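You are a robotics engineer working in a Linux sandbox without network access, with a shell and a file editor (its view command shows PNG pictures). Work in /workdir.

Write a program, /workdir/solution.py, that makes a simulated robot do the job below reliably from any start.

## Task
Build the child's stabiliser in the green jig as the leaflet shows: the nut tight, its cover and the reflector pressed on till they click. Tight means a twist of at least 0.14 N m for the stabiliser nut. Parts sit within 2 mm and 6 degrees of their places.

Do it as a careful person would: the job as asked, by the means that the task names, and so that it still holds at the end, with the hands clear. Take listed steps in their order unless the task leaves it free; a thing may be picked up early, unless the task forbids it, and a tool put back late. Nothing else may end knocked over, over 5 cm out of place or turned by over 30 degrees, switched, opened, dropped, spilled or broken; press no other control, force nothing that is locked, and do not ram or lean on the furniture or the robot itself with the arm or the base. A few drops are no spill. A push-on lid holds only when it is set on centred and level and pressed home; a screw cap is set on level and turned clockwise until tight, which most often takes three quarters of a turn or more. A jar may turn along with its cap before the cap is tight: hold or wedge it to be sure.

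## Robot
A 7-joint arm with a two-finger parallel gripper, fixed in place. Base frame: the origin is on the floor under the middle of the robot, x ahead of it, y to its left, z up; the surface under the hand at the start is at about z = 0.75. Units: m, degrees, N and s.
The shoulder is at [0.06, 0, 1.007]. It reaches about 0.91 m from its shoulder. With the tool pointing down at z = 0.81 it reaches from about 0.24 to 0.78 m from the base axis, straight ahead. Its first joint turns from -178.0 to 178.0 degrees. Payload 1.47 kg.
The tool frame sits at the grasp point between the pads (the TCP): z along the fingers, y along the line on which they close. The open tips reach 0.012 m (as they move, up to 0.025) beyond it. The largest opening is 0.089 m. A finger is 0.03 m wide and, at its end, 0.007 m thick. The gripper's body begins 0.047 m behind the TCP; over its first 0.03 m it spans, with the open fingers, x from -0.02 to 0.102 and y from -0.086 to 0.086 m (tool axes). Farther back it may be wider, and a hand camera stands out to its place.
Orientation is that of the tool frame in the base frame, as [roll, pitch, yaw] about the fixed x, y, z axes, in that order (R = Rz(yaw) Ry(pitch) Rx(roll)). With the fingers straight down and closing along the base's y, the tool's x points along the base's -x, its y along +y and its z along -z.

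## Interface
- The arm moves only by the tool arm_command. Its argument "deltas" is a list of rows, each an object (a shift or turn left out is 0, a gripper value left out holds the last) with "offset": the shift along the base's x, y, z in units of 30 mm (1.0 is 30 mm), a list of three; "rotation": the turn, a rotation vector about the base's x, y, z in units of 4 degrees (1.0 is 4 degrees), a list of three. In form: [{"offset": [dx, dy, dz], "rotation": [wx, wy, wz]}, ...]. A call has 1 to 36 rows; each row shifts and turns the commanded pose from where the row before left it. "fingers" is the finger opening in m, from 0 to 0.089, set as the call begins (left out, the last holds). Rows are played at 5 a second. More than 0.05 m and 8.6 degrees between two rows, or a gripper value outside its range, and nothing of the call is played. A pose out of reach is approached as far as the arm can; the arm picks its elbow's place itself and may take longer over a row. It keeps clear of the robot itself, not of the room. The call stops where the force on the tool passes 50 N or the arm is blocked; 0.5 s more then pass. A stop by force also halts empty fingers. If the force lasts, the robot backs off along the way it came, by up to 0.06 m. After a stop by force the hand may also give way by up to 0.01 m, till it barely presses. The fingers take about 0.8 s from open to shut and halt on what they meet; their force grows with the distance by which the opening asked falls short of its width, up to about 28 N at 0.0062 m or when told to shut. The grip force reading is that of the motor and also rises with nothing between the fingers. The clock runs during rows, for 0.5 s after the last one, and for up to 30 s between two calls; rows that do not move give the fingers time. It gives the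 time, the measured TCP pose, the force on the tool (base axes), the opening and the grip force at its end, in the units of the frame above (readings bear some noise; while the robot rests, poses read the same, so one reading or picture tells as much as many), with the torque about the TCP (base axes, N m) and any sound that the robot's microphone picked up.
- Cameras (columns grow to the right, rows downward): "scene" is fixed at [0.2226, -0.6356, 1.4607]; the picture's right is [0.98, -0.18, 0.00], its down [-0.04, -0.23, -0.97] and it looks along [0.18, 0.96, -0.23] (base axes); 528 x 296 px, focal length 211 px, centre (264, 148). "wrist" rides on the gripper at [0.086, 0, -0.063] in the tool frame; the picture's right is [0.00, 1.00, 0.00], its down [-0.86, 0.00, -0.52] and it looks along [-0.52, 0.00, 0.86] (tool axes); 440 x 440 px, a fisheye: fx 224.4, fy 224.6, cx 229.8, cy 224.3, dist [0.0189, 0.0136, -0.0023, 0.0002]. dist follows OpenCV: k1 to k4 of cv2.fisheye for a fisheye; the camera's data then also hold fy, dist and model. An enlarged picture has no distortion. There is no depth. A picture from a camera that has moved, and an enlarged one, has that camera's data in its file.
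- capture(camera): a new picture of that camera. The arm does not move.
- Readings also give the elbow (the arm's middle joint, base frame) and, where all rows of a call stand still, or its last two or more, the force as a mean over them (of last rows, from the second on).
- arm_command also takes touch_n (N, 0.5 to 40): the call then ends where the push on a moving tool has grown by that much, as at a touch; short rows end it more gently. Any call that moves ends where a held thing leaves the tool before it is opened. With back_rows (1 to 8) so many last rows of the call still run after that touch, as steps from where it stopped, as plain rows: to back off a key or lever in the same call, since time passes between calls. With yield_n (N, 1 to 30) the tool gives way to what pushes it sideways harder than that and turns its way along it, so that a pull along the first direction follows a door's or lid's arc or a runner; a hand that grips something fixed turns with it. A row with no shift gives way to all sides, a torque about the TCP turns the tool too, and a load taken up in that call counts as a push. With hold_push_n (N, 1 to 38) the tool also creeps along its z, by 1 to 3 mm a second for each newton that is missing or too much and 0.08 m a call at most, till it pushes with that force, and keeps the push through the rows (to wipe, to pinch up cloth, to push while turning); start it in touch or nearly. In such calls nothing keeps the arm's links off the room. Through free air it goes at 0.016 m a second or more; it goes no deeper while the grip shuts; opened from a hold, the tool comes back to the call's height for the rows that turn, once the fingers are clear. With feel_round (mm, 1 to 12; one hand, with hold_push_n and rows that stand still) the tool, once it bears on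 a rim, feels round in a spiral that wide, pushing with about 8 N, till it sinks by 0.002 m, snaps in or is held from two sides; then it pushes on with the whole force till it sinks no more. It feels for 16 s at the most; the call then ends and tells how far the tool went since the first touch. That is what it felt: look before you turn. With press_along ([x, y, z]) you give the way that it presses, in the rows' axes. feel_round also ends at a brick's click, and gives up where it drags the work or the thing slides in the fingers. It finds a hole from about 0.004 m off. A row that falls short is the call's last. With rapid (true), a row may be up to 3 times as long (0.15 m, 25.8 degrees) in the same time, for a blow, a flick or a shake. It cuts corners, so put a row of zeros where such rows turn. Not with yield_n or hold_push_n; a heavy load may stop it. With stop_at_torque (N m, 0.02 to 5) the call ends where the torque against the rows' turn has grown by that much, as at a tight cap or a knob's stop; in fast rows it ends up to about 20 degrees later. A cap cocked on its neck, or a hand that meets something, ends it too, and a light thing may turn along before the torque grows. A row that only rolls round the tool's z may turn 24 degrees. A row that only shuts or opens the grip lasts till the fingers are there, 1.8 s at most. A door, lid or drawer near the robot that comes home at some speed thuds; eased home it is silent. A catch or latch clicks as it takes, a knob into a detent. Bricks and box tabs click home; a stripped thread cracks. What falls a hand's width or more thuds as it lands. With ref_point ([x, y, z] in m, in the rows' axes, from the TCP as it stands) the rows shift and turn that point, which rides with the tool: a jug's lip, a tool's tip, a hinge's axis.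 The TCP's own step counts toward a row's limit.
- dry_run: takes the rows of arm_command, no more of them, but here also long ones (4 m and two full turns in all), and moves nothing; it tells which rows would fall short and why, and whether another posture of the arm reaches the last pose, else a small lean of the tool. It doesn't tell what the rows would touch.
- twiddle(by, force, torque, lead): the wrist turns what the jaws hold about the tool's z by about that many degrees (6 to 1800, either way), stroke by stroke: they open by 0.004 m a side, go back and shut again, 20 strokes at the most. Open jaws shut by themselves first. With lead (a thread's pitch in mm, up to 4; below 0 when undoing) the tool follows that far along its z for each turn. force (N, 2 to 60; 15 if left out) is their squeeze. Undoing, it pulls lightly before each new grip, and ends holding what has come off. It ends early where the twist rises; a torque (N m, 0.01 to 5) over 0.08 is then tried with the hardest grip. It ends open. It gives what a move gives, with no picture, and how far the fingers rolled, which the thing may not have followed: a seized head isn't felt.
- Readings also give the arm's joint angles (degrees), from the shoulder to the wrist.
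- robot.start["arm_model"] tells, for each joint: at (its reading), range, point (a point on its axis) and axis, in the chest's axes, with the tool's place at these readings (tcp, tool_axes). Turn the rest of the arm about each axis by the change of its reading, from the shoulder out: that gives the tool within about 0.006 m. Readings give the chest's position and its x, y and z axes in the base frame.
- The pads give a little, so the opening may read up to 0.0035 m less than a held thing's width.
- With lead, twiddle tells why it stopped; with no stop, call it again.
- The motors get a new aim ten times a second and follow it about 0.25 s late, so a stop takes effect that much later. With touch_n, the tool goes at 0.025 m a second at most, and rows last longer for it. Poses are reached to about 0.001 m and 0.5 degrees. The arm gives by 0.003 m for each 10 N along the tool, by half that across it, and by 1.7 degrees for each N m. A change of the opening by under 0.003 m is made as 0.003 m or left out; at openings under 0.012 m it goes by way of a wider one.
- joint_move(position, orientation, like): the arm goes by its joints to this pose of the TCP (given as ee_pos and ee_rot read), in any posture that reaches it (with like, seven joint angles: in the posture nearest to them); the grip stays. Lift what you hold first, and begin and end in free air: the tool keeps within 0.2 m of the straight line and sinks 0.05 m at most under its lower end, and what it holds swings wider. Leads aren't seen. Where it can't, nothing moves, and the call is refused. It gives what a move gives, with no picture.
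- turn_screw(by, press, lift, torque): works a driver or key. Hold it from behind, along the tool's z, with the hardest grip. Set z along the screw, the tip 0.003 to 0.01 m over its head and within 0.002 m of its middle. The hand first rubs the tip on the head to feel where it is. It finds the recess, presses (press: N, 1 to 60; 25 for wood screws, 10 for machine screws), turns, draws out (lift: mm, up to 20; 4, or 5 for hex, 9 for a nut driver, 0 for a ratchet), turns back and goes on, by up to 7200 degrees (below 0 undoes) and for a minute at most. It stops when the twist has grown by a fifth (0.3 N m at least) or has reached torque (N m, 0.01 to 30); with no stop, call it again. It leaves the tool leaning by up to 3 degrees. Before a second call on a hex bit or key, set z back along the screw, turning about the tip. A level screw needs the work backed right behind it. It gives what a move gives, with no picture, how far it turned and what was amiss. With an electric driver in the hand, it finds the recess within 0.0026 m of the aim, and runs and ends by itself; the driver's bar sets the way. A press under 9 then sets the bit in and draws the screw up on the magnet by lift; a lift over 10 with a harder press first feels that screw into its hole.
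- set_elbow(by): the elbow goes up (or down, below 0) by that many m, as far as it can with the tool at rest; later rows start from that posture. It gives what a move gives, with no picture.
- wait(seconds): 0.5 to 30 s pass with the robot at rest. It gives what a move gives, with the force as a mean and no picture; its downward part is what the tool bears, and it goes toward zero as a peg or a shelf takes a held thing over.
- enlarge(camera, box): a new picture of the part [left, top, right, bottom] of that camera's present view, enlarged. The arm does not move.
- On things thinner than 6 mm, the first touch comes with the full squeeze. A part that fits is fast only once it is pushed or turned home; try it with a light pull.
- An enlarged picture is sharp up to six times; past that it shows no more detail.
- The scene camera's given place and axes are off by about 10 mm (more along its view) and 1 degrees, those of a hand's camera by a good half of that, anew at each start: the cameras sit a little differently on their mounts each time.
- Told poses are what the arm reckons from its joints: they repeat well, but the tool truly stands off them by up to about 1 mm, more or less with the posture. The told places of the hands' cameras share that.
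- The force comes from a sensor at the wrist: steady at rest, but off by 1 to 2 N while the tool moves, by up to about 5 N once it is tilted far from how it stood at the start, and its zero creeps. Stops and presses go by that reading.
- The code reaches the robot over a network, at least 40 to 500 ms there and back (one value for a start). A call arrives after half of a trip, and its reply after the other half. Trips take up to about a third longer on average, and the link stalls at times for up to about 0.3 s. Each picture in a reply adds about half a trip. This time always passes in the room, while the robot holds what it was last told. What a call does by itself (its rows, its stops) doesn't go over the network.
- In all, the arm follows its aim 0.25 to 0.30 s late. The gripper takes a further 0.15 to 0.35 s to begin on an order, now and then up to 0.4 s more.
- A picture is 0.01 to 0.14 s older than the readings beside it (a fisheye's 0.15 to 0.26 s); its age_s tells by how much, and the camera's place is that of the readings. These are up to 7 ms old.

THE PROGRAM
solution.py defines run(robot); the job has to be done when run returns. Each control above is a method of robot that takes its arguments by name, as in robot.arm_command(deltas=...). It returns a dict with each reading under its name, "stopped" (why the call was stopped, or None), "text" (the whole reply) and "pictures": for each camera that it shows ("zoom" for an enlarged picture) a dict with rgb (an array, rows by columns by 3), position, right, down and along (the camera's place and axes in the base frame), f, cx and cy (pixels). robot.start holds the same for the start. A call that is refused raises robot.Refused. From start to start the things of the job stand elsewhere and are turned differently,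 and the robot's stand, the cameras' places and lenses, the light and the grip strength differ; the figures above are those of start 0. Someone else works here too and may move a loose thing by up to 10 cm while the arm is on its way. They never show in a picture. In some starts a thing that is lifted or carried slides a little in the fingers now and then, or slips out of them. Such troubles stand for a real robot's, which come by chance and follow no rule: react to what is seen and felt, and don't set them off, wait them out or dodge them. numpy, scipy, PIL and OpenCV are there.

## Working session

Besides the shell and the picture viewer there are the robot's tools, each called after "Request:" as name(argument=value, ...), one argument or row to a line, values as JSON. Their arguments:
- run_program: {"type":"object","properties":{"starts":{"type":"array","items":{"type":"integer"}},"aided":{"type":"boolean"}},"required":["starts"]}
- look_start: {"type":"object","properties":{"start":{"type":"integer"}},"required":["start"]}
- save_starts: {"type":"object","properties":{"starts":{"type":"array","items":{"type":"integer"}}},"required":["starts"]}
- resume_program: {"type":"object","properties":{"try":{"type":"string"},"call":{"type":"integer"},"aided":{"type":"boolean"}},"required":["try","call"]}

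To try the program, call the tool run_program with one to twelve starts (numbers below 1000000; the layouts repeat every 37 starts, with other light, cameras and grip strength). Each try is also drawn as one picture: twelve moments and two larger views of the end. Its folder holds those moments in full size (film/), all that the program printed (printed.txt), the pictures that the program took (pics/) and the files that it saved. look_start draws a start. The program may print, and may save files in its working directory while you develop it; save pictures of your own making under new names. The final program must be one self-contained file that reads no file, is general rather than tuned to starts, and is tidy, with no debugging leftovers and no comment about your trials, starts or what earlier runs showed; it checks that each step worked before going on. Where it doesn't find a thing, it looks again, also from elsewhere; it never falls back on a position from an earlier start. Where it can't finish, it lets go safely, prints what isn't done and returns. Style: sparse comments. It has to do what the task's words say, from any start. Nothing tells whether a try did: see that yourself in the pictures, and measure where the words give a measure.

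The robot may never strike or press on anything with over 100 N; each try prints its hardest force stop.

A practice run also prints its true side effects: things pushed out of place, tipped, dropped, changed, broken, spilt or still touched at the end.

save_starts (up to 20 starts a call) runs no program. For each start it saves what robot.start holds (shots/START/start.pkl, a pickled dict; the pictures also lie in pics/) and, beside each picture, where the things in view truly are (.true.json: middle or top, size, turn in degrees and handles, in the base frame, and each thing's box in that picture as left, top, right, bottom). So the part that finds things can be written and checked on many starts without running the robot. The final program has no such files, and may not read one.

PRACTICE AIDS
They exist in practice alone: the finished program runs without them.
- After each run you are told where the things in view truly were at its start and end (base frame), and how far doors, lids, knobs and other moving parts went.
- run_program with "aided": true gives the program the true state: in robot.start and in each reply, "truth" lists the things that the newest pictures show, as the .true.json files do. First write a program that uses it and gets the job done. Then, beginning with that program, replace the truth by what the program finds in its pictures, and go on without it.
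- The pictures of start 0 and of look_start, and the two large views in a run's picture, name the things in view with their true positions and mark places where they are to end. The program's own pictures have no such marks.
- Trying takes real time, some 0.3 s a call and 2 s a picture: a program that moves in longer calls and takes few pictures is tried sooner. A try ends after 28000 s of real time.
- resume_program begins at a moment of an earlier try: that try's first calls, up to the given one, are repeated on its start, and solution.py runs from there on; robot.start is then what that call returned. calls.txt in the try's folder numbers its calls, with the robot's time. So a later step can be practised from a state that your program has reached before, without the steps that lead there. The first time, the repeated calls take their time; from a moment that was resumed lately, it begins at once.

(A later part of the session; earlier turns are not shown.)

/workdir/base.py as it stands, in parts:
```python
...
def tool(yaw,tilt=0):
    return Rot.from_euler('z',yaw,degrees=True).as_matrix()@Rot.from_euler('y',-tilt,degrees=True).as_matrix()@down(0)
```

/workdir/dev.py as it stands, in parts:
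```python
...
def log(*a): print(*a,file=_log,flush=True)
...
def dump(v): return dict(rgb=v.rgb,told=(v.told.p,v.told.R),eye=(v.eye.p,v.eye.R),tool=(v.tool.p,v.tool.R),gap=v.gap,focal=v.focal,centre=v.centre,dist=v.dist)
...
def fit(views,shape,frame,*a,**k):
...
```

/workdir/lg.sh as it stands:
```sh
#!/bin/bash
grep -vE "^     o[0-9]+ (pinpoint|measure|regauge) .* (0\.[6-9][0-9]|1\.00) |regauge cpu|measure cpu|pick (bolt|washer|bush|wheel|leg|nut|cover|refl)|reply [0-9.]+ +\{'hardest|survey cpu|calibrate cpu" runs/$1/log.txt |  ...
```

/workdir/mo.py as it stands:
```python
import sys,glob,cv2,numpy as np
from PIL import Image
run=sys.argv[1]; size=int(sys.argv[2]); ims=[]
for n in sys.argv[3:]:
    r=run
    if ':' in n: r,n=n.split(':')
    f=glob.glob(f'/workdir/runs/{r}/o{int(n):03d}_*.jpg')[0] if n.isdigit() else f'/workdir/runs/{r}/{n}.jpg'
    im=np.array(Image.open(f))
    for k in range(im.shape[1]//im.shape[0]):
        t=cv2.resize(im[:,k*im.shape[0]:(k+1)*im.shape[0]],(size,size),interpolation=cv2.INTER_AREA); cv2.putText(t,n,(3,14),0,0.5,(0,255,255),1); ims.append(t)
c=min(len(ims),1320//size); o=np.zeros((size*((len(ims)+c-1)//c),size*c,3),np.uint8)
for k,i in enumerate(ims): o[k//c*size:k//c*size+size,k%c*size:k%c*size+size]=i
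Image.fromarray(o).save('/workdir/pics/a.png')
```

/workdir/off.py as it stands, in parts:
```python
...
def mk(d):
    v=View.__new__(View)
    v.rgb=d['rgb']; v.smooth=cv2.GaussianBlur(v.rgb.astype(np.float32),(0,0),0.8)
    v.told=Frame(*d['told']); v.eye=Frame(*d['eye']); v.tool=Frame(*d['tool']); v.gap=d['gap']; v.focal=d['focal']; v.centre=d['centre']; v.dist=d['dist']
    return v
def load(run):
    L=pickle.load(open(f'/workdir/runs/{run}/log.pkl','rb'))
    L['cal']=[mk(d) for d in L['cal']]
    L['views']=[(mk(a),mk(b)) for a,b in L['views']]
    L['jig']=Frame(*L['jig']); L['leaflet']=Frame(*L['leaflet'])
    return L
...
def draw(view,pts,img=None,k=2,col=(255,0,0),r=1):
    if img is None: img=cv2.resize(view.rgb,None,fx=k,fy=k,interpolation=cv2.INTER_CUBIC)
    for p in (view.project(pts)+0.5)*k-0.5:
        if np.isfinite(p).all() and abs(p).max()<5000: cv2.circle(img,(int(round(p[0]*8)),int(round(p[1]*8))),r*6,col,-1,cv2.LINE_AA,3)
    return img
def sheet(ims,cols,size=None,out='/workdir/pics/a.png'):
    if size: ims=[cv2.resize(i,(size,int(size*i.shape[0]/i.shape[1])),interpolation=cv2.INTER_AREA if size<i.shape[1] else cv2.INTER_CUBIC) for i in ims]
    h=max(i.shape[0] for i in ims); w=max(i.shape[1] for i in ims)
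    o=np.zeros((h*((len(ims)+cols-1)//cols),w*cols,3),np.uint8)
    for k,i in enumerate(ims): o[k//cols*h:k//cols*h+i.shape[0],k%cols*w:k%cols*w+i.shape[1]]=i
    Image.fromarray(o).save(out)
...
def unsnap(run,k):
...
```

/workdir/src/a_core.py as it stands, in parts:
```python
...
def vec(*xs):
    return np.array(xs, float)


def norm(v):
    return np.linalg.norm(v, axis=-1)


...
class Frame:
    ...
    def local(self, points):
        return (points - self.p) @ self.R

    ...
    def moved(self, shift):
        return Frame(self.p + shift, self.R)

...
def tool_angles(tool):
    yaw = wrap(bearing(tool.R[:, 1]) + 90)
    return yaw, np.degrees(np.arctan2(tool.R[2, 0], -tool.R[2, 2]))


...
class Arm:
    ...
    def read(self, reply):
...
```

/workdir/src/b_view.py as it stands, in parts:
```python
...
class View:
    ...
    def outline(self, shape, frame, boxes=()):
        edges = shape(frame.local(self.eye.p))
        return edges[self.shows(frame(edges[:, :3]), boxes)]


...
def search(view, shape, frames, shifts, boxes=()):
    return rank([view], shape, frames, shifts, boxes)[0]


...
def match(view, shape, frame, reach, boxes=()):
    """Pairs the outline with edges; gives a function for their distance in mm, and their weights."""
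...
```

```bash
cd /workdir && ./lg.sh 034_start0 150 | sed -n 1,110p
```

```text
 plan_pick cpu 0.3 reflector angles [100. 0.] gap 37 room 5.7 pad [0. 0. 20.9]
[121s] put_down
 plan_rest cpu 0.2 [-108. -34.9 0.] lean 0 tool [130. 1.]
 push 3 foot [-107.6 -34.6 1.] F [0.1 0. -0.2] gap 22.9
 plan_pick cpu 0.1 bolt angles [123. 0.] gap 24 room 8.0 pad [0. 0. 10.9]
[149s] insert bolt
 push 4 foot [0. 0.4 12.7] F [0.3 -0.3 0.2] gap 9.5
 o013 find_on_axis bolt 0.87 [-0.4 0. 13.7] lean 0 moved [-0.3 -0. 0.7]
 plan_pick cpu 0.1 reflector angles [110. 0.] gap 37 room 8.0 pad [0. 0. 20.9]
 plan_pick cpu 0.3 washer angles [130. 0.] gap 39 room 7.7 pad [0. 0. 20.4]
[186s] insert first washer
 o021 find_on_axis washer 0.79 [0. 0.6 19.4] lean 0 moved [0.3 0.2 -0.9]
 plan_pick cpu 0.1 reflector angles [110. 0.] gap 37 room 8.0 pad [0. 0. 20.9]
 plan_pick cpu 0.2 bush angles [100. 0.] gap 29 room 8.0 pad [0. 0. 11.]
[228s] insert bush
 push 4 foot [0.1 0.2 21.8] F [0. 0. 0.5] gap 14.4
 o029 find_on_axis bush 0.70 [-0.4 0.2 23.8] lean 0 moved [0. -0.2 -0.4]
 plan_pick cpu 0.1 reflector angles [110. 0.] gap 37 room 8.0 pad [0. 0. 20.9]
 plan_pick cpu 0.2 wheel angles [120. 10.] gap 44 room 8.0 pad [-9. 0. 18.6]
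[271s] insert wheel
 push 4 foot [-0. -0.6 21.2] F [0.4 -0.1 0.1] gap 30.1
 o037 find_on_axis wheel 0.81 [-0.7 -0.2 21.3] lean 0 moved [-0.2 -0.2 0.9]
 plan_pick cpu 0.2 washer angles [100. 0.] gap 39 room 7.7 pad [0. 0. 20.4]
[318s] insert second washer
 o043 regauge washer 0.51 [1. 0.2 91.8] lean 0 moved [0.1 -0.1 0.]
 push 4 foot [-0.2 0.4 74.7] F [0.4 -0.3 0.5] gap 23.6
 reply 353.5 {'the tool went since the first touch': [0.0018, -0.0021, -0.0008]} 
 push feel foot [2.8 1.8 74.1] F [-0.5 0.2 7.5] gap 23.6
 push 4 foot [3.1 1. 63.9] F [0.6 0. 0.4] gap 11.5
 TROUBLE in insert the washer is not in the fingers s1
 o046 find_on_axis washer 0.26 [-0.3 1.1 57.6] lean 0 moved [0.4 0. 0.1]
 o047 check_assembly washer 0.47 [3. -0.7 58.3] lean 28 moved [-0.8 0.7 0.4]
[372s] seek washer
 o048 LOCATE washer guess [-15.8 -30.8 42.3] 0.42 [-9.1 -4.9 81.8] true-est [20. 22.4 -45.7] tilt 180 est 87
 o049 LOCATE washer guess [-17.9 34.7 42.3] 0.67 [-10.8 25.4 35.6] true-est [-0.1 -0.3 0.5] tilt 180 est 1
 plan_pick cpu 3.8 washer None
 plan_pick cpu 6.4 washer None
[428s] drag washer
 plan_drag cpu 2.9 None
 TROUBLE in pick the fingers cannot close on the washer where it lay s2
 o051 find_on_axis washer 0.25 [0.4 -0.4 57.6] lean 0 moved [-0.1 0.1 0.2]
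 o052 check_assembly washer 0.35 [1. 4.1 60.1] lean 25 moved [0.1 -0.7 -0.1]
[452s] seek washer
 o053 LOCATE washer guess [-4.8 25. 42.3] 0.65 [-10.9 25.4 35.7] true-est [-0. -0.4 0.4] tilt 180 est 6
 plan_pick cpu 3.7 washer None
 plan_pick cpu 6.4 washer None
[482s] drag washer
 plan_drag cpu 1.8 None
 TROUBLE in pick the fingers cannot close on the washer where it lay s3
 o055 find_on_axis washer 0.25 [-0.3 0.6 56.6] lean 0 moved [-0.2 0.3 -0.]
 o056 check_assembly washer 0.35 [2.1 -0.8 57.5] lean 13 moved [-0.9 0.1 1.5]
[505s] seek washer
 o057 LOCATE washer guess [-2.8 29.8 42.3] 0.63 [-11.2 25.5 35.4] true-est [0.1 -0.6 0.6] tilt 180 est 6
 plan_pick cpu 4.2 washer None
 plan_pick cpu 7.1 washer None
[548s] drag washer
 plan_drag cpu 1.9 None
 TROUBLE in pick the fingers cannot close on the washer where it lay s4
 o059 find_on_axis washer 0.27 [0.2 0.1 58.5] lean 0 moved [0.1 0.2 -0.7]
 o060 check_assembly washer 0.49 [2.5 0.7 58.1] lean 31 moved [0.1 0.4 0.9]
[574s] seek washer
 POSTURE False [7. -27. 42. 145. 14. 28. 13.] [-26. 30. 47.]
 o061 LOCATE washer guess [-8.2 33.8 42.3] 0.72 [-10.8 25.5 35.8] true-est [-0.2 -0.3 0.3] tilt 180 est 6
 plan_pick cpu 3.7 washer None
 plan_pick cpu 6.5 washer None
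[601s] drag washer
 plan_drag cpu 3.0 None
 TROUBLE in pick the fingers cannot close on the washer where it lay s5
 o063 find_on_axis washer 0.24 [0.3 -0.3 58.4] lean 0 moved [0.4 -0.1 -0.8]
 o064 check_assembly washer 0.47 [2.6 0.9 58.3] lean 30 moved [0.1 0.1 0.8]
[627s] seek washer
 o065 LOCATE washer guess [-14.4 32.8 42.3] 0.63 [-10.7 25.3 35.8] true-est [-0.1 -0.2 0.3] tilt 180 est 5
 o066 LOCATE washer guess [-14. -23.2 42.3] 0.34 [-13. -5.1 81.7] true-est [23. 19.8 -45.6] tilt 180 est 72
 o067 LOCATE washer guess [-55.8 -12.1 0.] 0.00
 POSTURE False [77. -28. -38. 147. -17. 28. -6.] [22. 28. -38.]
 o068 LOCATE washer guess [11.3 32.5 42.3] 0.66 [-10.9 25.1 35.3] true-est [0.1 -0.1 0.8] tilt 180 est 5
 o069 LOCATE washer guess [100. -10.9 8.] 0.00
 POSTURE False [58. 55. -61. 63. 26. 62. 44.] [-29. 62. 70.]
 o070 LOCATE washer guess [464.4 38.2 0.] 0.00
 POSTURE False [64. 72. -73. 87. 55. 48. 32.] [-41. 41. 89.]
 reply 801.8 {'OOR': 'row 1'} [26. 40. -13. 89. -28. 38. 78.]
 ELBOW [0.228, 0.2341, 1.0831] [0.271, 0.0881, 1.1968] [64. 72. -73. 87. 55. 48. 32.] [26. 40. -13. 89. -28. 38. 78.] dt 2.8 moved [0.5 1. 0.7]
 plan_pick cpu 3.5 washer None
 plan_pick cpu 6.4 washer None
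[807s] drag washer
 plan_drag cpu 1.7 None
 TROUBLE in pick the fingers cannot close on the washer where it lay s6
 o072 find_on_axis washer 0.24 [0. -0.6 57.5] lean 0 moved [0.2 -0. -0.2]
 o073 check_assembly washer 0.27 [2. 3. 60.9] lean 8 moved [0.9 0.3 -0.5]
[831s] seek washer
 o074 LOCATE washer guess [-4.1 31.3 42.3] 0.70 [-10.8 25.7 35.4] true-est [-0.4 -0.5 0.6] tilt 180 est 1
 o075 LOCATE washer guess [31.9 46.2 42.3] 0.00
 plan_pick cpu 3.3 washer None
 plan_pick cpu 6.2 washer None
[952s] drag washer
 plan_drag cpu 2.8 None
 TROUBLE in pick the fingers cannot close on the washer where it lay s7
 o077 find_on_axis washer 0.26 [0.6 0.1 58.] lean 0 moved [-0.1 -0.2 -0.8]
 o078 check_assembly washer 0.37 [-2.2 2.6 57.8] lean 30 moved [0.2 -0.4 1.2]
[978s] seek washer
 o079 LOCATE washer guess [-6.8 -40. 42.3] 0.37 [-4.4 -5.9 79.1] true-est [17.4 26.5 -43.] tilt 180 est 86
 o080 LOCATE washer guess [-12.8 32.4 42.3] 0.62 [-10.9 25.7 36.2] true-est [-0.2 -0.6 -0.2] tilt 180 est 5
 POSTURE False [104. 62. -54. 71. 17. 63. 84.] [-33. 66. 111.]
 o081 measure washer 0.34 [-10.3 -5.2 79.] lean 86 moved [0.1 -0.1 0.]
 plan_pick cpu 0.2 washer None
 plan_pick cpu 0.4 washer angles [46. 20.] gap 50 room 6.7 ROUGH pad [0. -9. 10.9]
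 o082 pinpoint washer 0.25 [-10.7 -5.2 78.7] lean 86 moved [-0. -0.5 0.2]
 o083 pinpoint washer 0.21 [-10.9 -5.2 78.7] lean 86 moved [0. -0.1 0.]
 o084 pinpoint washer 0.37 [-10.8 -5.2 88.9] lean 88 moved [-0. -1. 0.]
 o085 pinpoint washer 0.40 [-10.9 -5.2 88.9] lean 88 moved [-0. -0.1 -0.]
```

```bash
cd /workdir && grep -n -A22 "insert second washer" runs/034_start0/log.txt | head -40 | cut -c1-170; grep -n -B12 "insert second washer" runs/034_start0/log.txt | cut -c1-170; python3 mo.py 034_start0 330 38 39 40 41 42 43 44 45 49
```

```text
90:[318s] insert second washer
91-     o043 regauge washer 0.51 [ 1.   0.2 91.8] lean 0 moved [ 0.1 -0.1  0. ]
92-     o044 regauge washer 0.83 [ 2.9  0.1 92.5] lean 0 moved [ 0.3 -0.1 -0.3]
93-  regauge cpu 0.5 true-est [-3.   2.3  2.3] tilt 1 est 0 gap 23.6
94-     o045 regauge washer 0.87 [-0.2  0.6 80. ] lean 0 moved [-0.3 -0.  -0. ]
95-  regauge cpu 0.1 true-est [-3.2  2.7  2.8] tilt 1 est 0 gap 23.6
96-      push 4 foot [-0.2  0.4 74.7] F [ 0.4 -0.3  0.5] gap 23.6
97-      reply 353.5  {'the tool went since the first touch': [0.0018, -0.0021, -0.0008]} 
98-      push feel foot [ 2.8  1.8 74.1] F [-0.5  0.2  7.5] gap 23.6
99-      push 4 foot [ 3.1  1.  63.9] F [0.6 0.  0.4] gap 11.5
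100-  TROUBLE in insert the washer is not in the fingers s1
101-     o046 find_on_axis washer 0.26 [-0.3  1.1 57.6] lean 0 moved [0.4 0.  0.1]
102-     o047 check_assembly washer 0.47 [ 3.  -0.7 58.3] lean 28 moved [-0.8  0.7  0.4]
103-[372s] seek washer
104-     o048 LOCATE washer guess [-15.8 -30.8  42.3] 0.42 [-9.1 -4.9 81.8] true-est [ 20.   22.4 -45.7] tilt 180 est 87
105-     o049 LOCATE washer guess [-17.9  34.7  42.3] 0.67 [-10.8  25.4  35.6] true-est [-0.1 -0.3  0.5] tilt 180 est 1
106-[416s] pick washer
107-     o050 measure washer 0.88 [-10.4  25.5  34.2] lean 1 moved [-0.2  0.1  0.1]
108-  measure cpu 0.2 true-est [-0.4 -0.1  0.6] tilt 180 est 1
109-  plan_pick cpu 3.8 washer None
110-  plan_pick cpu 6.4 washer None
111-[428s] drag washer
112-  plan_drag cpu 2.9 None
78-  regauge cpu 0.1 true-est [-0.7  0.1  0.1] tilt 0 est 0 gap 30.1
79-      push 4 foot [-0.  -0.6 21.2] F [ 0.4 -0.1  0.1] gap 30.1
80-     o037 find_on_axis wheel 0.81 [-0.7 -0.2 21.3] lean 0 moved [-0.2 -0.2  0.9]
81-[301s] pick washer
82-     o038 measure washer 0.63 [276.5 -68.2  19.7] lean 0 moved [-0.4  0.1  0.2]
83-     o039 measure washer 0.64 [276.5 -68.2  19.7] lean 0 moved [-0.2  0.1  0.2]
84-  measure cpu 0.4 true-est [-0.   0.6  0.1] tilt 0 est 0
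85-  plan_pick cpu 0.2 washer angles [100.   0.] gap 39 room 7.7 pad [ 0.   0.  20.4]
86-     o040 pinpoint washer 0.93 [276.5 -67.8  20.3] lean 0 moved [ 0.2  0.3 -0.6]
87-     o041 pinpoint washer 0.92 [276.6 -67.8  20.3] lean 0 moved [-0.  0. -0.]
88-     o042 regauge washer 0.88 [276.7 -67.5  20.5] lean 0 moved [ 0.1  0.  -0. ]
89-  regauge cpu 0.1 true-est [-0.6  0.3 -0.7] tilt 1 est 0 gap 23.6
90:[318s] insert second washer
```

View /workdir/pics/a.png

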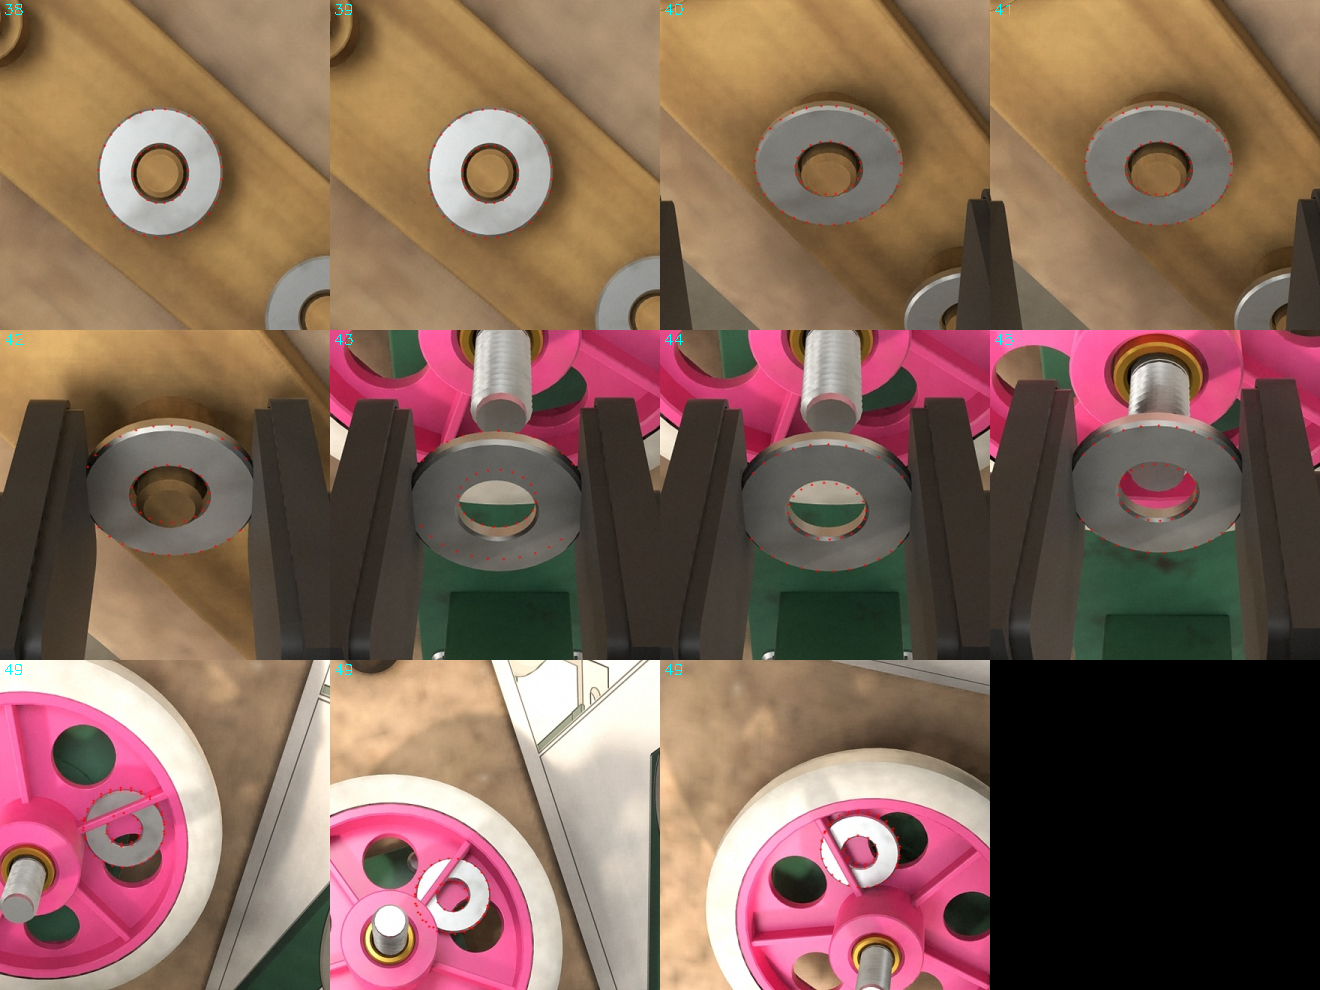

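```bash
cd /workdir && grep -n -B6 -A8 "insert first washer" runs/034_start16/log.txt | head -30 | cut -c1-170; ls runs/034_start16 | head -20; grep -n "" runs/034_start16/calls.txt | sed -n 75,100p | cut -c1-200; cat > t18.py <<'E'
from off import *
s=unsnap('034_start16',1)
print(s.jig.local(s.arm.tool.p), s.jig.local((s.arm.tool*s.grip).p), tool_angles(s.arm.tool))
for p in s.loose: print(p.kind.name, s.jig.local(p.frame.p))
E
python3 t18.py; ./lg.sh 034_start9 150 | sed -n 1,60p
```

```text
36-  measure cpu 0.4 true-est [-0.6  0.2 -0.1] tilt 0 est 0
37-  plan_pick cpu 0.2 washer angles [90.  0.] gap 39 room 7.7 pad [ 0.   0.  20.4]
38-     o016 pinpoint washer 0.88 [276.6 -51.7  20. ] lean 0 moved [-0.1 -0.1 -0.3]
39-     o017 pinpoint washer 0.87 [276.6 -51.8  20. ] lean 0 moved [-0. -0. -0.]
40-     o018 regauge washer 0.89 [277.4 -50.7  20.1] lean 0 moved [ 0.   0.1 -0. ]
41-  regauge cpu 0.1 true-est [-0.9  0.1 -0.6] tilt 0 est 0 gap 23.7
42:[195s] insert first washer
43-      reply 198.2 stopped in row 7: the held thing left the tool; the commanded pose is now the measured one {} 
44-  TROUBLE in insert the move ended early s1
45-      reply 199.3  {'heard': 'thud, thud, thud'} 
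46-[202s] seek washer
47-     o019 LOCATE washer guess [159.9  23.1   8. ] 0.33 [157.8  28.9  14.6] true-est [  52.6 -177.7    6.2] tilt 0 est 74
48-      POSTURE False [ 71.  44. -73.  96.  46.  44.  -6.] [-21.  35.  38.]
49-      POSTURE False [ 51.  62. -66.  56.  52.  58.   3.] [-15.  48.  31.]
50-  plan_pick cpu 0.1 nut angles [150.   0.] gap 31 room 8.0 pad [ 0.   0.  21.1]
--
63-  measure cpu 0.4 true-est [-0.   0.9 -0.1] tilt 0 est 0
64-  plan_pick cpu 0.2 washer angles [90.  0.] gap 39 room 7.7 pad [ 0.   0.  20.4]
65-     o024 pinpoint washer 0.95 [321.4 -60.3  19.2] lean 0 moved [-0.1  0.3  0.5]
66-     o025 pinpoint washer 0.87 [321.4 -60.3  19.2] lean 0 moved [ 0. -0. -0.]
67-     o026 regauge washer 0.88 [321.2 -59.1  20.3] lean 0 moved [ 0.2 -0.   0. ]
68-  regauge cpu 0.1 true-est [-0.9 -0.1 -0.7] tilt 1 est 0 gap 24.1
69:[445s] insert first washer
70-     o027 regauge washer 0.96 [-0.1 -0.2 92.1] lean 0 moved [-0.   0.1  0.1]
71-  regauge cpu 0.0 true-est [-0.1 -0.6 -0.5] tilt 0 est 0 gap 23.7
72-     o028 regauge washer 0.93 [ 0.6  0.3 79.7] lean 0 moved [ 0.  -0.   0.1]
73-  regauge cpu 0.1 true-est [ 0.1 -1.5 -1.1] tilt 0 est 0 gap 23.7
74-     o029 find_on_axis washer 0.79 [-0.  -0.5 19.6] lean 0 moved [ 0.   0.2 -0.2]
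75-  plan_pick cpu 0.1 nut angles [150.   0.] gap 31 room 8.0 pad [ 0.   0.  21.1]
76-[475s] pick bush
calls.txt
end.jpg
film
film.png
l019.pkl
l021.pkl
l063.pkl
l064.pkl
l065.pkl
l066.pkl
l069.pkl
l070.pkl
l071.pkl
log.txt
o001_cover_measure_100.jpg
o002_cover_measure_100.jpg
o003_cover_pinpoint_96.jpg
o004_cover_pinpoint_94.jpg
o005_cover_regauge_95.jpg
o006_bolt_measure_84.jpg
75:75 170.1 s arm_command
76:76 172.0 s arm_command
77:77 173.5 s arm_command
78:78 173.6 s enlarge
79:79 175.5 s arm_command
80:80 180.3 s arm_command
81:81 180.4 s enlarge
82:82 183.4 s arm_command
83:83 185.7 s arm_command
84:84 185.9 s enlarge
85:85 188.3 s arm_command
86:86 190.0 s arm_command
87:87 192.3 s arm_command
88:88 192.4 s enlarge
89:89 194.7 s arm_command
90:90 198.2 s arm_command
91:91 199.3 s wait
92:92 201.6 s arm_command
93:93 204.3 s arm_command
94:94 207.5 s arm_command
95:95 207.7 s enlarge
96:96 210.6 s arm_command
97:97 210.8 s enlarge
98:98 213.7 s arm_command
99:99 213.9 s enlarge
100:100 217.4 s arm_command
[236.36 -92.21  69.32] [236.89 -91.45  46.42] (np.float64(96.39982546698621), np.float64(-0.1000001523085939))
washer [364.5 -68.   20. ]
washer [321.  -60.5  20. ]
bush [145.5 -99.5   0. ]
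wheel [-288.  157.    0.]
leg [199.07  24.68  20.  ]
nut [-90.  -21.5   0. ]
reflector [319.5 193.    0. ]
cover [-162.01  -34.95    0.  ]
 plan_pick cpu 0.4 bolt angles [28. 30.] gap 24 room 8.0 pad [0. -0. 12.7]
[114s] insert bolt
 reply 120.9 stopped in row 21: the held thing left the tool; the commanded pose is now the measured one {} 
 TROUBLE in insert the move ended early s1
[124s] seek bolt
 o006 LOCATE bolt guess [-161.8 54.1 0.] 0.58 [-161.4 54.7 7.1] true-est [1.3 -0.4 0.6] tilt 94 est 93
 o007 measure bolt 0.58 [-168. 23. 8.9] lean 93 moved [-0.5 -0.1 -0.1]
 plan_pick cpu 0.1 bolt None
 plan_pick cpu 1.6 bolt angles [-171. 0.] gap 35 room 4.3 ROUGH pad [-9. 9. 20.]
 o008 pinpoint bolt 0.59 [-168. 22.9 6.9] lean 93 moved [0.1 -0. 1.9]
[193s] put_down
 plan_rest cpu 2.7 [-139.3 51.3 9.7] lean 90 tool [1. -3.]
 push 3 foot [-139.1 51.4 8.] F [0.2 -0.6 1.3] gap 9.6
[212s] seek bolt
 o010 LOCATE bolt guess [-160.4 30.9 0.] 0.58 [-163.8 27.7 6.] true-est [1. 0.1 1.8] tilt 94 est 95
 plan_pick cpu 0.0 bolt angles [-179. -20.] gap 24 room 8.0 pad [12. 0. 22.]
[263s] put_down
 plan_rest cpu 0.4 [-163.4 25.6 0.8] lean 5 tool [15. 69.]
 push 3 foot [-163.2 25.9 0.3] F [0.4 -0.1 0.7] gap 10.0
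 POSTURE True [105. 68. 0. 66. 104. -76. -47.] [-82. 71. 149.]
 plan_pick cpu 0.1 bolt angles [136. 0.] gap 24 room 8.0 pad [0. 0. 10.9]
[312s] insert bolt
 push 4 foot [0.1 0.4 12.2] F [0.5 -0.3 0.8] gap 10.0
 o021 find_on_axis bolt 0.93 [-0.2 -0.1 12.1] lean 0 moved [0.2 -0.1 -0.1]
 plan_pick cpu 0.1 washer angles [120. 0.] gap 39 room 7.7 pad [0. 0. 20.4]
[347s] insert first washer
 o029 find_on_axis washer 0.78 [-0.5 -0.6 18.8] lean 0 moved [0.5 0.1 -0.9]
 plan_pick cpu 0.2 bush angles [140. 0.] gap 29 room 8.0 pad [0. 0. 11.]
[390s] insert bush
 push 4 foot [-0.1 0.4 21.5] F [0.6 0. 0.7] gap 14.8
 o037 find_on_axis bush 0.67 [-0.6 -0.1 23.3] lean 0 moved [-0.1 -0.1 -0.5]
 plan_pick cpu 0.1 wheel angles [150. 0.] gap 44 room 8.0 pad [0. 0. 17.7]
[430s] insert wheel
 push 4 foot [-0.2 0.4 20.9] F [0.1 -0.1 0.8] gap 29.2
 o045 find_on_axis wheel 0.79 [-0.2 -0.3 21.2] lean 0 moved [-0.2 0.1 0.7]
 plan_pick cpu 0.2 washer angles [130. 0.] gap 39 room 7.7 pad [0. 0. 20.4]
[474s] insert second washer
 push 4 foot [0.3 0.4 74.9] F [0.6 -0.5 1.3] gap 24.8
 reply 498.0 stopped in row 8: it sank and bears again, or is held from two sides; the commanded pose is now the measured o {'the tool went since the 
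 push feel foot [2.1 0.7 56.3] F [0.6 -0.2 1.8] gap 24.8
 o053 find_on_axis washer 0.81 [-0.8 0.1 56.7] lean 0 moved [0.1 0.1 -0.1]
 plan_pick cpu 0.1 leg angles [135. 0.] gap 40 room 5.6 pad [0. 0. 15.9]
[525s] insert leg
 push 4 foot [0.9 0. 60.4] F [0.5 0. -0.1] gap 26.0
 o061 find_on_axis leg 0.93 [-0.4 0.3 59.5] lean 1 moved [0.1 -0.1 -2.1]
 plan_pick cpu 0.1 washer angles [90. 0.] gap 39 room 7.7 pad [0. 0. 20.4]
[565s] insert third washer
 o069 find_on_axis washer 0.83 [-0.8 -0. 62.7] lean 0 moved [0.1 -0.1 0.1]
 plan_pick cpu 0.1 nut angles [54. 10.] gap 24 room 7.8 pad [-9. -0. 22.1]
 TROUBLE in pick there is no free way for the hand s2
 plan_pick cpu 0.1 nut angles [-136. -10.] gap 24 room 8.0 pad [5. -0. 22.8]
 TROUBLE in pick there is no free way for the hand s3
 plan_pick cpu 0.3 nut angles [-166. -20.] gap 31 room 8.0 pad [12. 0. 21.9]
[620s] insert nut
 push 4 foot [-0. 0.2 72.8] F [1. -0.4 1.2] gap 19.2
 o081 find_on_axis nut 0.90 [-0.8 0.2 73.4] lean 0 moved [0.1 0.1 -0.1]
 reply 711.1 {'fingers rolled': 1100.0, 'strokes': 7} 
 o082 find_on_axis nut 0.98 [0.8 0.2 69.4] lean 0 moved [0.1 -0.1 -0.5]
 reply 796.5 the twist at the wrist rose to the torque asked for {'fingers rolled': 1063.0, 'strokes': 8} 
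 o083 find_on_axis nut 0.78 [0.1 0.3 64.3] lean 0 moved [0.3 0. -0.5]
```

```bash
cd /workdir && cat > sl.py <<'E'
import glob,re,numpy as np,sys
rows=[]
for f in sorted(glob.glob('runs/0[1-9]*/log.txt')):
    L=open(f).read().split('\n'); run=f.split('/')[1]
    for i,l in enumerate(L):
        if 'left the tool' in l: 
            ctx=[x for x in L[:i] if re.match(r'\[\d+s\]',x)]
            print('SLIP',run,ctx[-1] if ctx else '',l.strip()[:40])
        m=re.search(r'regauge cpu \S+ true-est \[(.*?)\] tilt (\S+) est (\S+)',l)
        if m:
            e=np.array(m.group(1).split(),float)
            two='regauge' in L[i-2] and 'cpu' not in L[i-2]
            if np.linalg.norm(e)>2.3 or two or abs(float(m.group(2))-float(m.group(3)))>3: print('   ',run,re.sub(' +',' ',L[i-1])[:80],'|',e,m.group(2),m.group(3),'TWO'*two)
E
python3 sl.py | cut -c1-170
```

```text
SLIP 019_start5 [78s] pick bolt reply 135.8 stopped in row 8: the held t
    020_start13  o012 regauge washer 0.85 [ 0.1 -0.3 92.4] lean 0 moved [ 0.1 0. -0. ] | [-2.   1.2  1.6] 1 0 
    020_start13  o013 regauge washer 0.80 [ 0.7 0.9 79.1] lean 0 moved [ 0. 0. -0.] | [-2.3  0.8  1.9] 1 0 
    021_start7  o010 regauge reflector 0.90 [44.1 -6.5 7.3] lean 4 moved [ 0.3 0. -0.4] | [-1.5  2.1  2.1] 1 4 TWO
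    022_start0  o010 regauge reflector 0.89 [ 43.6 -22.8 7.4] lean 4 moved [ 4.6 0.5 -3.7] | [-0.6  0.9  1.5] 0 4 TWO
    022_start13  o009 regauge reflector 1.00 [353. 207.1 -1.4] lean 0 moved [-0.3 0.1 -0.3] | [-0.4  0.1  2.7] 1 0 
    022_start13  o022 regauge bolt 0.65 [ 82.1 -72.4 -0.7] lean 1 moved [0.4 0.4 0.1] | [-0.6 -1.1  0.2] 1 0 TWO
    022_start9  o021 regauge bolt 0.79 [-209.8 220.5 -0.8] lean 0 moved [ 0.3 -0.4 0.1] | [ 2.  -0.7  1.9] 0 0 
    023_start5  o023 regauge bush 0.96 [ 0.2 0. 80.6] lean 0 moved [ 0.4 -0.1 -0.3] | [-0.3  1.3 -0.2] 0 0 TWO
    023_start5  o049 regauge leg 0.85 [250.8 39.1 22.3] lean 1 moved [-0.4 0.1 0.3] | [-1.   0.5 -0.4] 0 1 TWO
    023_start5  o063 regauge leg 0.78 [ 0.1 0.4 60. ] lean 1 moved [-0.3 -0.2 0.3] | [-0.3  0.3  0.4] 0 1 TWO
    023_start5  o074 regauge washer 0.42 [ 5.1 -0.3 85.1] lean 0 moved [-0.5 0.2 0.8] | [-1.1  1.2  1.3] 16 0 TWO
    023_start5  o076 regauge washer 0.54 [-2.3 0.1 83.6] lean 4 moved [ 0.3 0.3 -0.5] | [-2.1  0.9  1.5] 15 1 TWO
SLIP 024_start5 [190s] insert first washer reply 195.9 stopped in row 20: the held 
    025_start1  o014 regauge nut 0.67 [86.4 39.7 -0.1] lean 0 moved [ 0.8 0.1 -1. ] | [ 0.1 -0.3 -0.5] 1 0 TWO
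SLIP 025_start1 [493s] insert wheel reply 496.3 stopped in row 6: the held t
    025_start1  o058 regauge washer 0.77 [-0.1 -0. 79.5] lean 0 moved [-0. -0. -0.] | [-1.5  0.8  1.9] 2 0 
    025_start1  o070 regauge leg 0.88 [230.6 40.3 21.9] lean 1 moved [ 0.1 0.2 -0.3] | [ 0.9 -0.1 -0.6] 0 1 TWO
    025_start13  o029 regauge wheel 0.85 [-334.5 35.3 -1.2] lean 0 moved [-0.4 0.3 0.1] | [-1.4  0.2  2.2] 0 0 
    025_start13  o081 regauge reflector 0.92 [344.7 204.4 -0.4] lean 0 moved [-0. 0.2 0.1] | [-1.7  0.5  1.5] 9 0 
    025_start13  o082 regauge reflector 0.97 [41.9 1.1 76. ] lean 0 moved [-0.1 0.2 -0. ] | [-0.6  0.4  2. ] 9 0 
    025_start13  o083 regauge reflector 1.00 [41.2 0.8 64.2] lean 0 moved [-0. 0. 0.] | [-0.9  0.2  1.9] 9 0 
    025_start18  o006 regauge cover 0.51 [85.3 50.2 -5.9] lean 12 moved [-0.1 0.2 -0.1] | [ 1.2  0.1 -0.5] 0 0 TWO
    025_start18  o088 regauge reflector 0.81 [169.7 19. 1.5] lean 26 moved [-0.1 0. -0.1] | [ 0.5 -0.2  0.4] 30 26 
    025_start18  o089 regauge reflector 0.77 [42.7 -0.8 76.8] lean 0 moved [-0. -0.1 -0.1] | [0.1 0.6 0.4] 10 0 
    025_start18  o090 regauge reflector 0.69 [41.4 -0.1 64.7] lean 0 moved [-0.2 -0.1 -0.1] | [ 0.6 -0.8  0.5] 10 0 
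    025_start2  o064 regauge nut 0.79 [-0.5 -0.2 80. ] lean 0 moved [ 0.6 -0. -0.3] | [ 0.5 -0.5 -0.1] 1 0 TWO
    025_start2  o082 regauge reflector 0.79 [167.6 21.7 -2.2] lean 44 moved [-0.6 0.3 0.7] | [8.4 2.  4.6] 27 44 TWO
    025_start2  o083 regauge reflector 0.77 [39.8 0.4 76.1] lean 0 moved [-0.1 -0. -0. ] | [-1.3 -0.7  8.2] 23 0 
    025_start2  o084 regauge reflector 0.80 [40.9 -0.5 64.5] lean 0 moved [-0. -0. 0.] | [-1.4 -1.3  8.8] 23 0 
    025_start5  o021 regauge bush 0.97 [-65.2 -30.4 -0.2] lean 0 moved [ 0. -0.2 -0. ] | [-1.5  1.7  0.5] 0 0 
    025_start5  o048 regauge leg 0.76 [250.5 39.4 22.5] lean 1 moved [-0.3 0.4 -0.9] | [-1.1 -0.1 -0.8] 0 1 TWO
    029_start1  o053 regauge leg 0.72 [ 0.1 -1. 91.6] lean 0 moved [-0.2 -0.1 -0. ] | [ 0.2 -0.7 -4. ] 3 0 
    029_start1  o054 regauge leg 0.73 [-0.6 -0.1 79.6] lean 0 moved [ 0. 0. -0.] | [ 0.2 -0.7 -3.8] 3 0 
    029_start10  o079 regauge reflector 0.77 [199.5 -63.6 -0.6] lean 0 moved [-0.1 0. -0. ] | [0.4 1.  2.1] 1 0 
    029_start10  o082 regauge reflector 0.93 [42.9 0. 63.3] lean 4 moved [-0.5 -0.1 0.6] | [-0.6  0.   2.2] 1 4 TWO
SLIP 029_start16 [235s] insert bush reply 238.1 stopped in row 10: the held 
    029_start2  o094 regauge reflector 0.59 [182.1 41.7 2. ] lean 19 moved [-1.1 -0. -0.1] | [ 1.1 -0.1 -0.5] 32 19 TWO
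    029_start3  o073 regauge cover 0.94 [ 0.5 -0.3 80. ] lean 0 moved [ 0.1 0. -0. ] | [-0.5  1.5  2. ] 2 0 
    029_start3  o082 regauge reflector 0.87 [42.7 -1.4 76.6] lean 0 moved [-0.1 -0. 0. ] | [-0.8  0.9  1. ] 4 0 
    029_start3  o083 regauge reflector 0.88 [42.6 -1.2 64.3] lean 0 moved [-0. 0. 0.] | [-0.9  1.7  1.3] 5 0 
    029_start6  o006 regauge cover 0.72 [105.3 52.6 -7.2] lean 11 moved [ 0.1 -0.1 -0.2] | [-8.1  8.   7.6] 0 11 TWO
    029_start6  o027 regauge bush 1.00 [-83.2 2. -0.7] lean 0 moved [ 0. 0.1 -0. ] | [2.2 1.3 0.9] 0 0 
    029_start6  o028 regauge bush 0.98 [ 0. 0.3 91.9] lean 0 moved [-0. 0. -0.] | [2.1 1.2 0.2] 0 0 
    032_start0  o006 regauge reflector 0.87 [ 43.5 -23.8 7.4] lean 4 moved [ 3.9 0.5 -3.1] | [-0.8  0.5  1.4] 1 4 TWO
SLIP 032_start0 [254s] put_down reply 260.7 stopped in row 16: the held 
    032_start11  o011 regauge bolt 0.53 [-22.4 -49.2 -4.9] lean 5 moved [ 0.6 -0.1 0.5] | [-1.2  0.1 -0.7] 1 0 TWO
    032_start11  o032 regauge washer 0.73 [299.4 -53.7 19.5] lean 0 moved [-0.2 0. 0. ] | [-1.5  1.8 -0.6] 1 0 
    032_start11  o047 regauge washer 0.88 [198.4 -3.4 0.2] lean 0 moved [-0.1 0.2 0. ] | [-0.5 -0.  -1.2] 180 0 
    032_start11  o048 regauge washer 0.95 [-0.1 -0. 91.8] lean 0 moved [-0.1 -0.1 0. ] | [-0.4  0.3 -0.8] 179 0 
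    032_start11  o049 regauge washer 0.91 [ 0.2 -0.5 79.8] lean 0 moved [ 0. -0. 0.] | [-1.3 -0.1 -0.8] 179 0 
    032_start11  o116 regauge cover 0.98 [ 0.9 -0. 79.4] lean 0 moved [-0.1 -0.1 0.1] | [-2.1  1.  -0.1] 0 0 
SLIP 032_start12 [148s] insert bolt reply 150.2 stopped in row 5: the held t
    032_start12  o083 regauge bolt 0.58 [164.5 -54.2 -0.1] lean 1 moved [0.8 0.4 0.1] | [-0.2 -0.4  0.1] 1 0 TWO
    032_start12  o092 regauge washer 0.91 [ 1.7 1.5 91.8] lean 0 moved [0. 0.1 0. ] | [-0.5 -0.4  0.7] 4 0 
    033_start37  o027 regauge bush 1.00 [-0.3 0.5 92.1] lean 0 moved [-0.1 0.1 0. ] | [-0.2 -2.  -1.3] 0 0 
    033_start37  o058 regauge reflector 0.91 [-106.4 -35.6 -1.1] lean 5 moved [ 2.3 0.3 -1.6] | [-0.3  0.2  1.5] 1 5 TWO
    033_start39  o021 regauge bush 0.91 [-190.1 127.1 -0.5] lean 0 moved [-0.2 0.1 0. ] | [-2.1  1.1  0.2] 0 0 
    033_start40  o030 regauge reflector 0.73 [310.3 199.7 -0. ] lean 6 moved [ 1.9 0.3 -1.6] | [ 1.8 -0.2  0.9] 1 6 TWO
    033_start43  o006 regauge cover 0.74 [105.6 51. -7. ] lean 12 moved [-1. 0.2 0.8] | [-7.   6.5  7.3] 0 12 TWO
    033_start44  o051 regauge reflector 0.80 [-97.3 -54.1 -1.1] lean 5 moved [ 2.4 0.5 -1.4] | [-1.2  1.2  0.8] 1 5 TWO
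    033_start46  o013 regauge washer 0.74 [250. -65.2 18.7] lean 0 moved [-0.1 0.1 0. ] | [-1.7  1.3  1.3] 1 0 
    033_start47  o044 regauge cover 0.64 [-170.2 -35.3 -5.9] lean 8 moved [ 0. -0.1 -0.2] | [0.3 1.7 2.4] 0 0 TWO
    033_start51  o033 regauge bush 0.94 [-2.3 -0.7 79.3] lean 0 moved [ 0.7 -0. 0. ] | [ 2.2 -1.3 -2.4] 0 0 
    033_start52  o023 regauge bush 0.97 [-0. 0.3 79.2] lean 0 moved [-0.1 0. -0. ] | [-0.1 -1.3 -2. ] 1 0 
    033_start52  o050 regauge reflector 0.76 [318.9 196.5 -0.1] lean 7 moved [ 1.6 0.4 -1.6] | [ 0.6 -3.5 -0.1] 1 7 TWO
    033_start54  o052 regauge reflector 0.87 [155.7 -78.6 -1.2] lean 5 moved [-1.4 -0. 1. ] | [0.4 1.3 2.2] 1 5 TWO
    033_start56  o008 regauge bolt 0.72 [-1. -0.1 20.9] lean 0 moved [ 0.4 -0.1 -0.4] | [-0.7 -0.5 -0.2] 1 0 TWO
    033_start56  o062 regauge washer 0.89 [296.7 -64.4 18.5] lean 0 moved [-0.5 0.3 0. ] | [-0.8  1.9  2. ] 1 0 
    034_start0  o044 regauge washer 0.83 [ 2.9 0.1 92.5] lean 0 moved [ 0.3 -0.1 -0.3] | [-3.   2.3  2.3] 1 0 TWO
    034_start0  o045 regauge washer 0.87 [-0.2 0.6 80. ] lean 0 moved [-0.3 -0. -0. ] | [-3.2  2.7  2.8] 1 0 
SLIP 034_start16 [195s] insert first washer reply 198.2 stopped in row 7: the held t
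    034_start6  o006 regauge cover 0.68 [105.3 51.9 -6.9] lean 11 moved [-1.1 0.1 1. ] | [-0.1  0.3 -0.7] 0 0 TWO
    034_start8  o063 regauge nut 1.00 [ 1.2 1. 88.3] lean 2 moved [ 1.9 0. -1.5] | [-1.9 -0.9  1.5] 0 2 TWO
SLIP 034_start9 [114s] insert bolt reply 120.9 stopped in row 21: the held 
    034_start9  o042 regauge wheel 0.93 [-266.2 -6.4 -0.6] lean 0 moved [-0.2 -0.2 0.3] | [1.7 0.1 1.9] 0 0 
    034_start9  o051 regauge washer 0.94 [-0.7 -0.7 91.9] lean 0 moved [-0. 0.1 0. ] | [-0.7  1.2  2.6] 1 0 
    034_start9  o052 regauge washer 0.91 [-0. 0. 79.6] lean 0 moved [-0. 0. 0.] | [-0.7  1.2  2.9] 1 0 
    034_start9  o059 regauge leg 0.74 [ 0.7 -0.8 92.5] lean 0 moved [-0.2 -0. -0.1] | [ 1.2 -1.3 -2.4] 3 0 
    034_start9  o060 regauge leg 0.79 [-0.2 0.1 79.2] lean 0 moved [-0.3 -0. -0.1] | [ 1.7 -1.2 -1.4] 2 0 
    034_start9  o067 regauge washer 0.97 [ 0.8 -0.2 91.7] lean 0 moved [ 0. -0. 0.] | [ 2.  -1.1  0.8] 0 0 
```

```bash
cd /workdir && cat > t19.py <<'E'
from off import *
import re,os
from multiprocessing import Pool
def items(runs):
    for r in runs:
        L=open(r+'/log.txt').read().split('\n')
        for i,l in enumerate(L):
            m=re.search(r'regauge cpu \S+ true-est \[(.*?)\] tilt (\S+) est (\S+)',l)
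            if m:
                o=re.search(r'o(\d+) regauge (\w+) (\S+)',L[i-1])
                two='regauge' in L[i-2] and 'cpu' not in L[i-2]
                if o and not two: yield r,o.group(1),o.group(2),np.array(m.group(1).split(),float)
def work(a):
    r,n,name,e=a; kind=globals()[name.upper()]
    d,_,F=pickle.load(open(f'{r}/v{n}.pkl','rb')); v=mk(d); F=Frame(*F)
    ray=(F(kind.grip)-v.eye.p)/norm(F(kind.grip)-v.eye.p); y=v.tool.R[:,1]; axes=np.c_[np.cross(y,ray),y,ray]
    out=[]
    for shape in (kind.shape,kind.outline):
        G,s=fit([v],shape,F,(1,0.5,6,0,0.3,0),(0.6,0.4,0.3,0.3),axes=axes)
        out+= [(G.p-F.p)@ray,s]
    return r[5:],n,name,e@ray,*out
if __name__=='__main__':
    runs=sorted(glob.glob('runs/034*')+glob.glob('runs/029*')+glob.glob('runs/025*'))
    R=Pool(2).map(work,list(items(runs)))
    pickle.dump(R,open('t19.pkl','wb'))
    for name in 'bolt washer bush wheel leg nut cover reflector'.split():
        X=np.array([r[3:] for r in R if r[2]==name])
        print(name,len(X),'truth ray',X[:,0].mean().round(2),X[:,0].std().round(2),'| shape',X[:,1].mean().round(2),X[:,1].std().round(2),(X[:,1]-X[:,0]).std().round(2),X[:,2].mean().round(2),'| outline',X[:,3].mean().round(2),X[:,3].std().round(2),(X[:,3]-X[:,0]).std().round(2),X[:,4].mean().round(2))
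    for r in R:
        if r[2]=='washer' and r[0] in('034_start9','034_start0','025_start1','034_start7'): print(r[:3],np.round(r[3:],2))
E
time python3 t19.py
```

```text
bolt 55 truth ray -0.1 0.65 | shape -0.04 0.35 0.63 0.84 | outline 0.75 1.02 1.28 0.67
washer 144 truth ray -0.38 0.93 | shape 0.01 0.88 1.36 0.89 | outline 1.99 1.32 1.52 0.76
bush 58 truth ray -0.37 0.85 | shape 0.13 0.85 1.02 0.98 | outline 1.24 0.91 0.82 0.87
wheel 49 truth ray -0.55 0.58 | shape 0.13 0.13 0.61 0.88 | outline 1.68 0.96 0.88 0.46
leg 43 truth ray 0.48 1.1 | shape -0.2 0.33 1.25 0.9 | outline -0.25 0.36 1.3 0.77
nut 41 truth ray -0.04 0.86 | shape -0.48 0.52 0.84 0.95 | outline 0.64 0.6 0.85 0.88
cover 44 truth ray -0.8 0.7 | shape 0.04 0.57 0.65 0.96 | outline 3.31 0.76 0.72 0.56
reflector 45 truth ray -1.38 1.74 | shape -0.71 1.01 2.32 0.87 | outline 1.14 1.49 1.56 0.64
('025_start1', '027', 'washer') [ 0.26 -0.7   0.85  3.78  0.84]
('025_start1', '028', 'washer') [-0.64 -0.61  0.83  1.88  0.81]
('025_start1', '029', 'washer') [-1.68  0.85  0.85  1.29  0.83]
('025_start1', '056', 'washer') [-0.8   1.25  0.87  1.5   0.81]
('025_start1', '057', 'washer') [-2.27  0.67  0.9   0.68  0.91]
('025_start1', '058', 'washer') [-2.48 -0.37  0.77 -0.51  0.77]
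('025_start1', '078', 'washer') [-0.15 -0.58  0.84  2.57  0.72]
('025_start1', '079', 'washer') [-0.1   0.06  0.96  0.83  0.71]
('025_start1', '080', 'washer') [-0.55 -0.55  0.79  0.52  0.69]
('034_start0', '018', 'washer') [ 0.62 -0.41  0.86  2.08  0.69]
('034_start0', '019', 'washer') [0.07 0.38 0.99 1.92 0.75]
('034_start0', '020', 'washer') [ 0.19 -0.3   0.94  1.13  0.77]
('034_start0', '042', 'washer') [ 0.23 -0.54  0.89  0.96  0.71]
('034_start0', '045', 'washer') [-4.93 -0.26  0.9  -0.05  0.82]
('034_start7', '018', 'washer') [-1.17  0.8   0.8   2.13  0.82]
('034_start7', '019', 'washer') [-0.63 -0.94  0.98  2.4   0.8 ]
('034_start7', '020', 'washer') [-0.68 -0.65  0.89  1.62  0.68]
('034_start7', '042', 'washer') [-1.01  1.48  0.87  2.1   0.75]
('034_start7', '043', 'washer') [-0.86  0.95  0.95  1.66  0.71]
('034_start7', '044', 'washer') [-0.82  0.58  0.89  1.31  0.77]
('034_start7', '058', 'washer') [-1.37  0.6   0.7   1.81  0.76]
('034_start7', '059', 'washer') [-1.5  -0.69  0.99 -0.04  0.7 ]
('034_start7', '060', 'washer') [-1.   -0.52  0.91  0.07  0.7 ]
('034_start9', '026', 'washer') [ 0.1  -0.83  0.91  0.51  0.69]
('034_start9', '027', 'washer') [ 0.35 -0.09  0.98  3.83  0.89]
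('034_start9', '028', 'washer') [ 0.09 -0.19  0.91  0.84  0.72]
('034_start9', '050', 'washer') [-1.92 -0.04  0.8   0.07  0.81]
('034_start9', '051', 'washer') [-2.74  0.17  0.95  0.3   0.89]
('034_start9', '052', 'washer') [-2.95  0.08  0.9   0.13  0.87]
('034_start9', '066', 'washer') [ 0.62 -0.54  0.84  1.23  0.69]
('034_start9', '067', 'washer') [1.02 0.09 0.97 0.91 0.72]
('034_start9', '068', 'washer') [0.85 0.21 0.89 1.07 0.72]
real	0m21.562s
user	0m34.701s
sys	0m1.130s
```

```bash
cd /workdir && cat > t20.py <<'E'
from off import *
ims=[]
for r,n,e in (('034_start0','042',(0,0,0)),('034_start0','045',(-2.6,2.4,3.5)),('034_start9','052',(-0.7,1.2,2.9))):
    d,_,F=pickle.load(open(f'runs/{r}/v{n}.pkl','rb')); v=mk(d); F=Frame(*F)
    print(v.focal,v.rgb.shape,norm(F.p-v.eye.p),v.tool.local(F.p),v.tool.local(F.p+e))
    img=draw(v,F(v.outline(washer_shape,F)[:,:3]),k=1.5)
    G=F.moved(vec(*e)); img=draw(v,G(v.outline(washer_shape,G)[:,:3]),img,k=1.5,col=(0,255,0))
    h=img.shape[0]; ims.append(img[h//6:h-h//6,h//6:h-h//6])
sheet(ims,3,520)
E
python3 t20.py
```

```text
[1055. 1055.] (440, 440, 3) 116.72926823012254 [-0.04  0.35 22.8 ] [-0.04  0.35 22.8 ]
[1057.9 1057.9] (440, 440, 3) 118.29523613714693 [-2.96  0.21 22.16] [ 0.56  0.08 18.65]
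[1105.9 1105.9] (440, 440, 3) 124.74392630975166 [-2.6   0.16 23.6 ] [-1.26  0.55 20.69]
```

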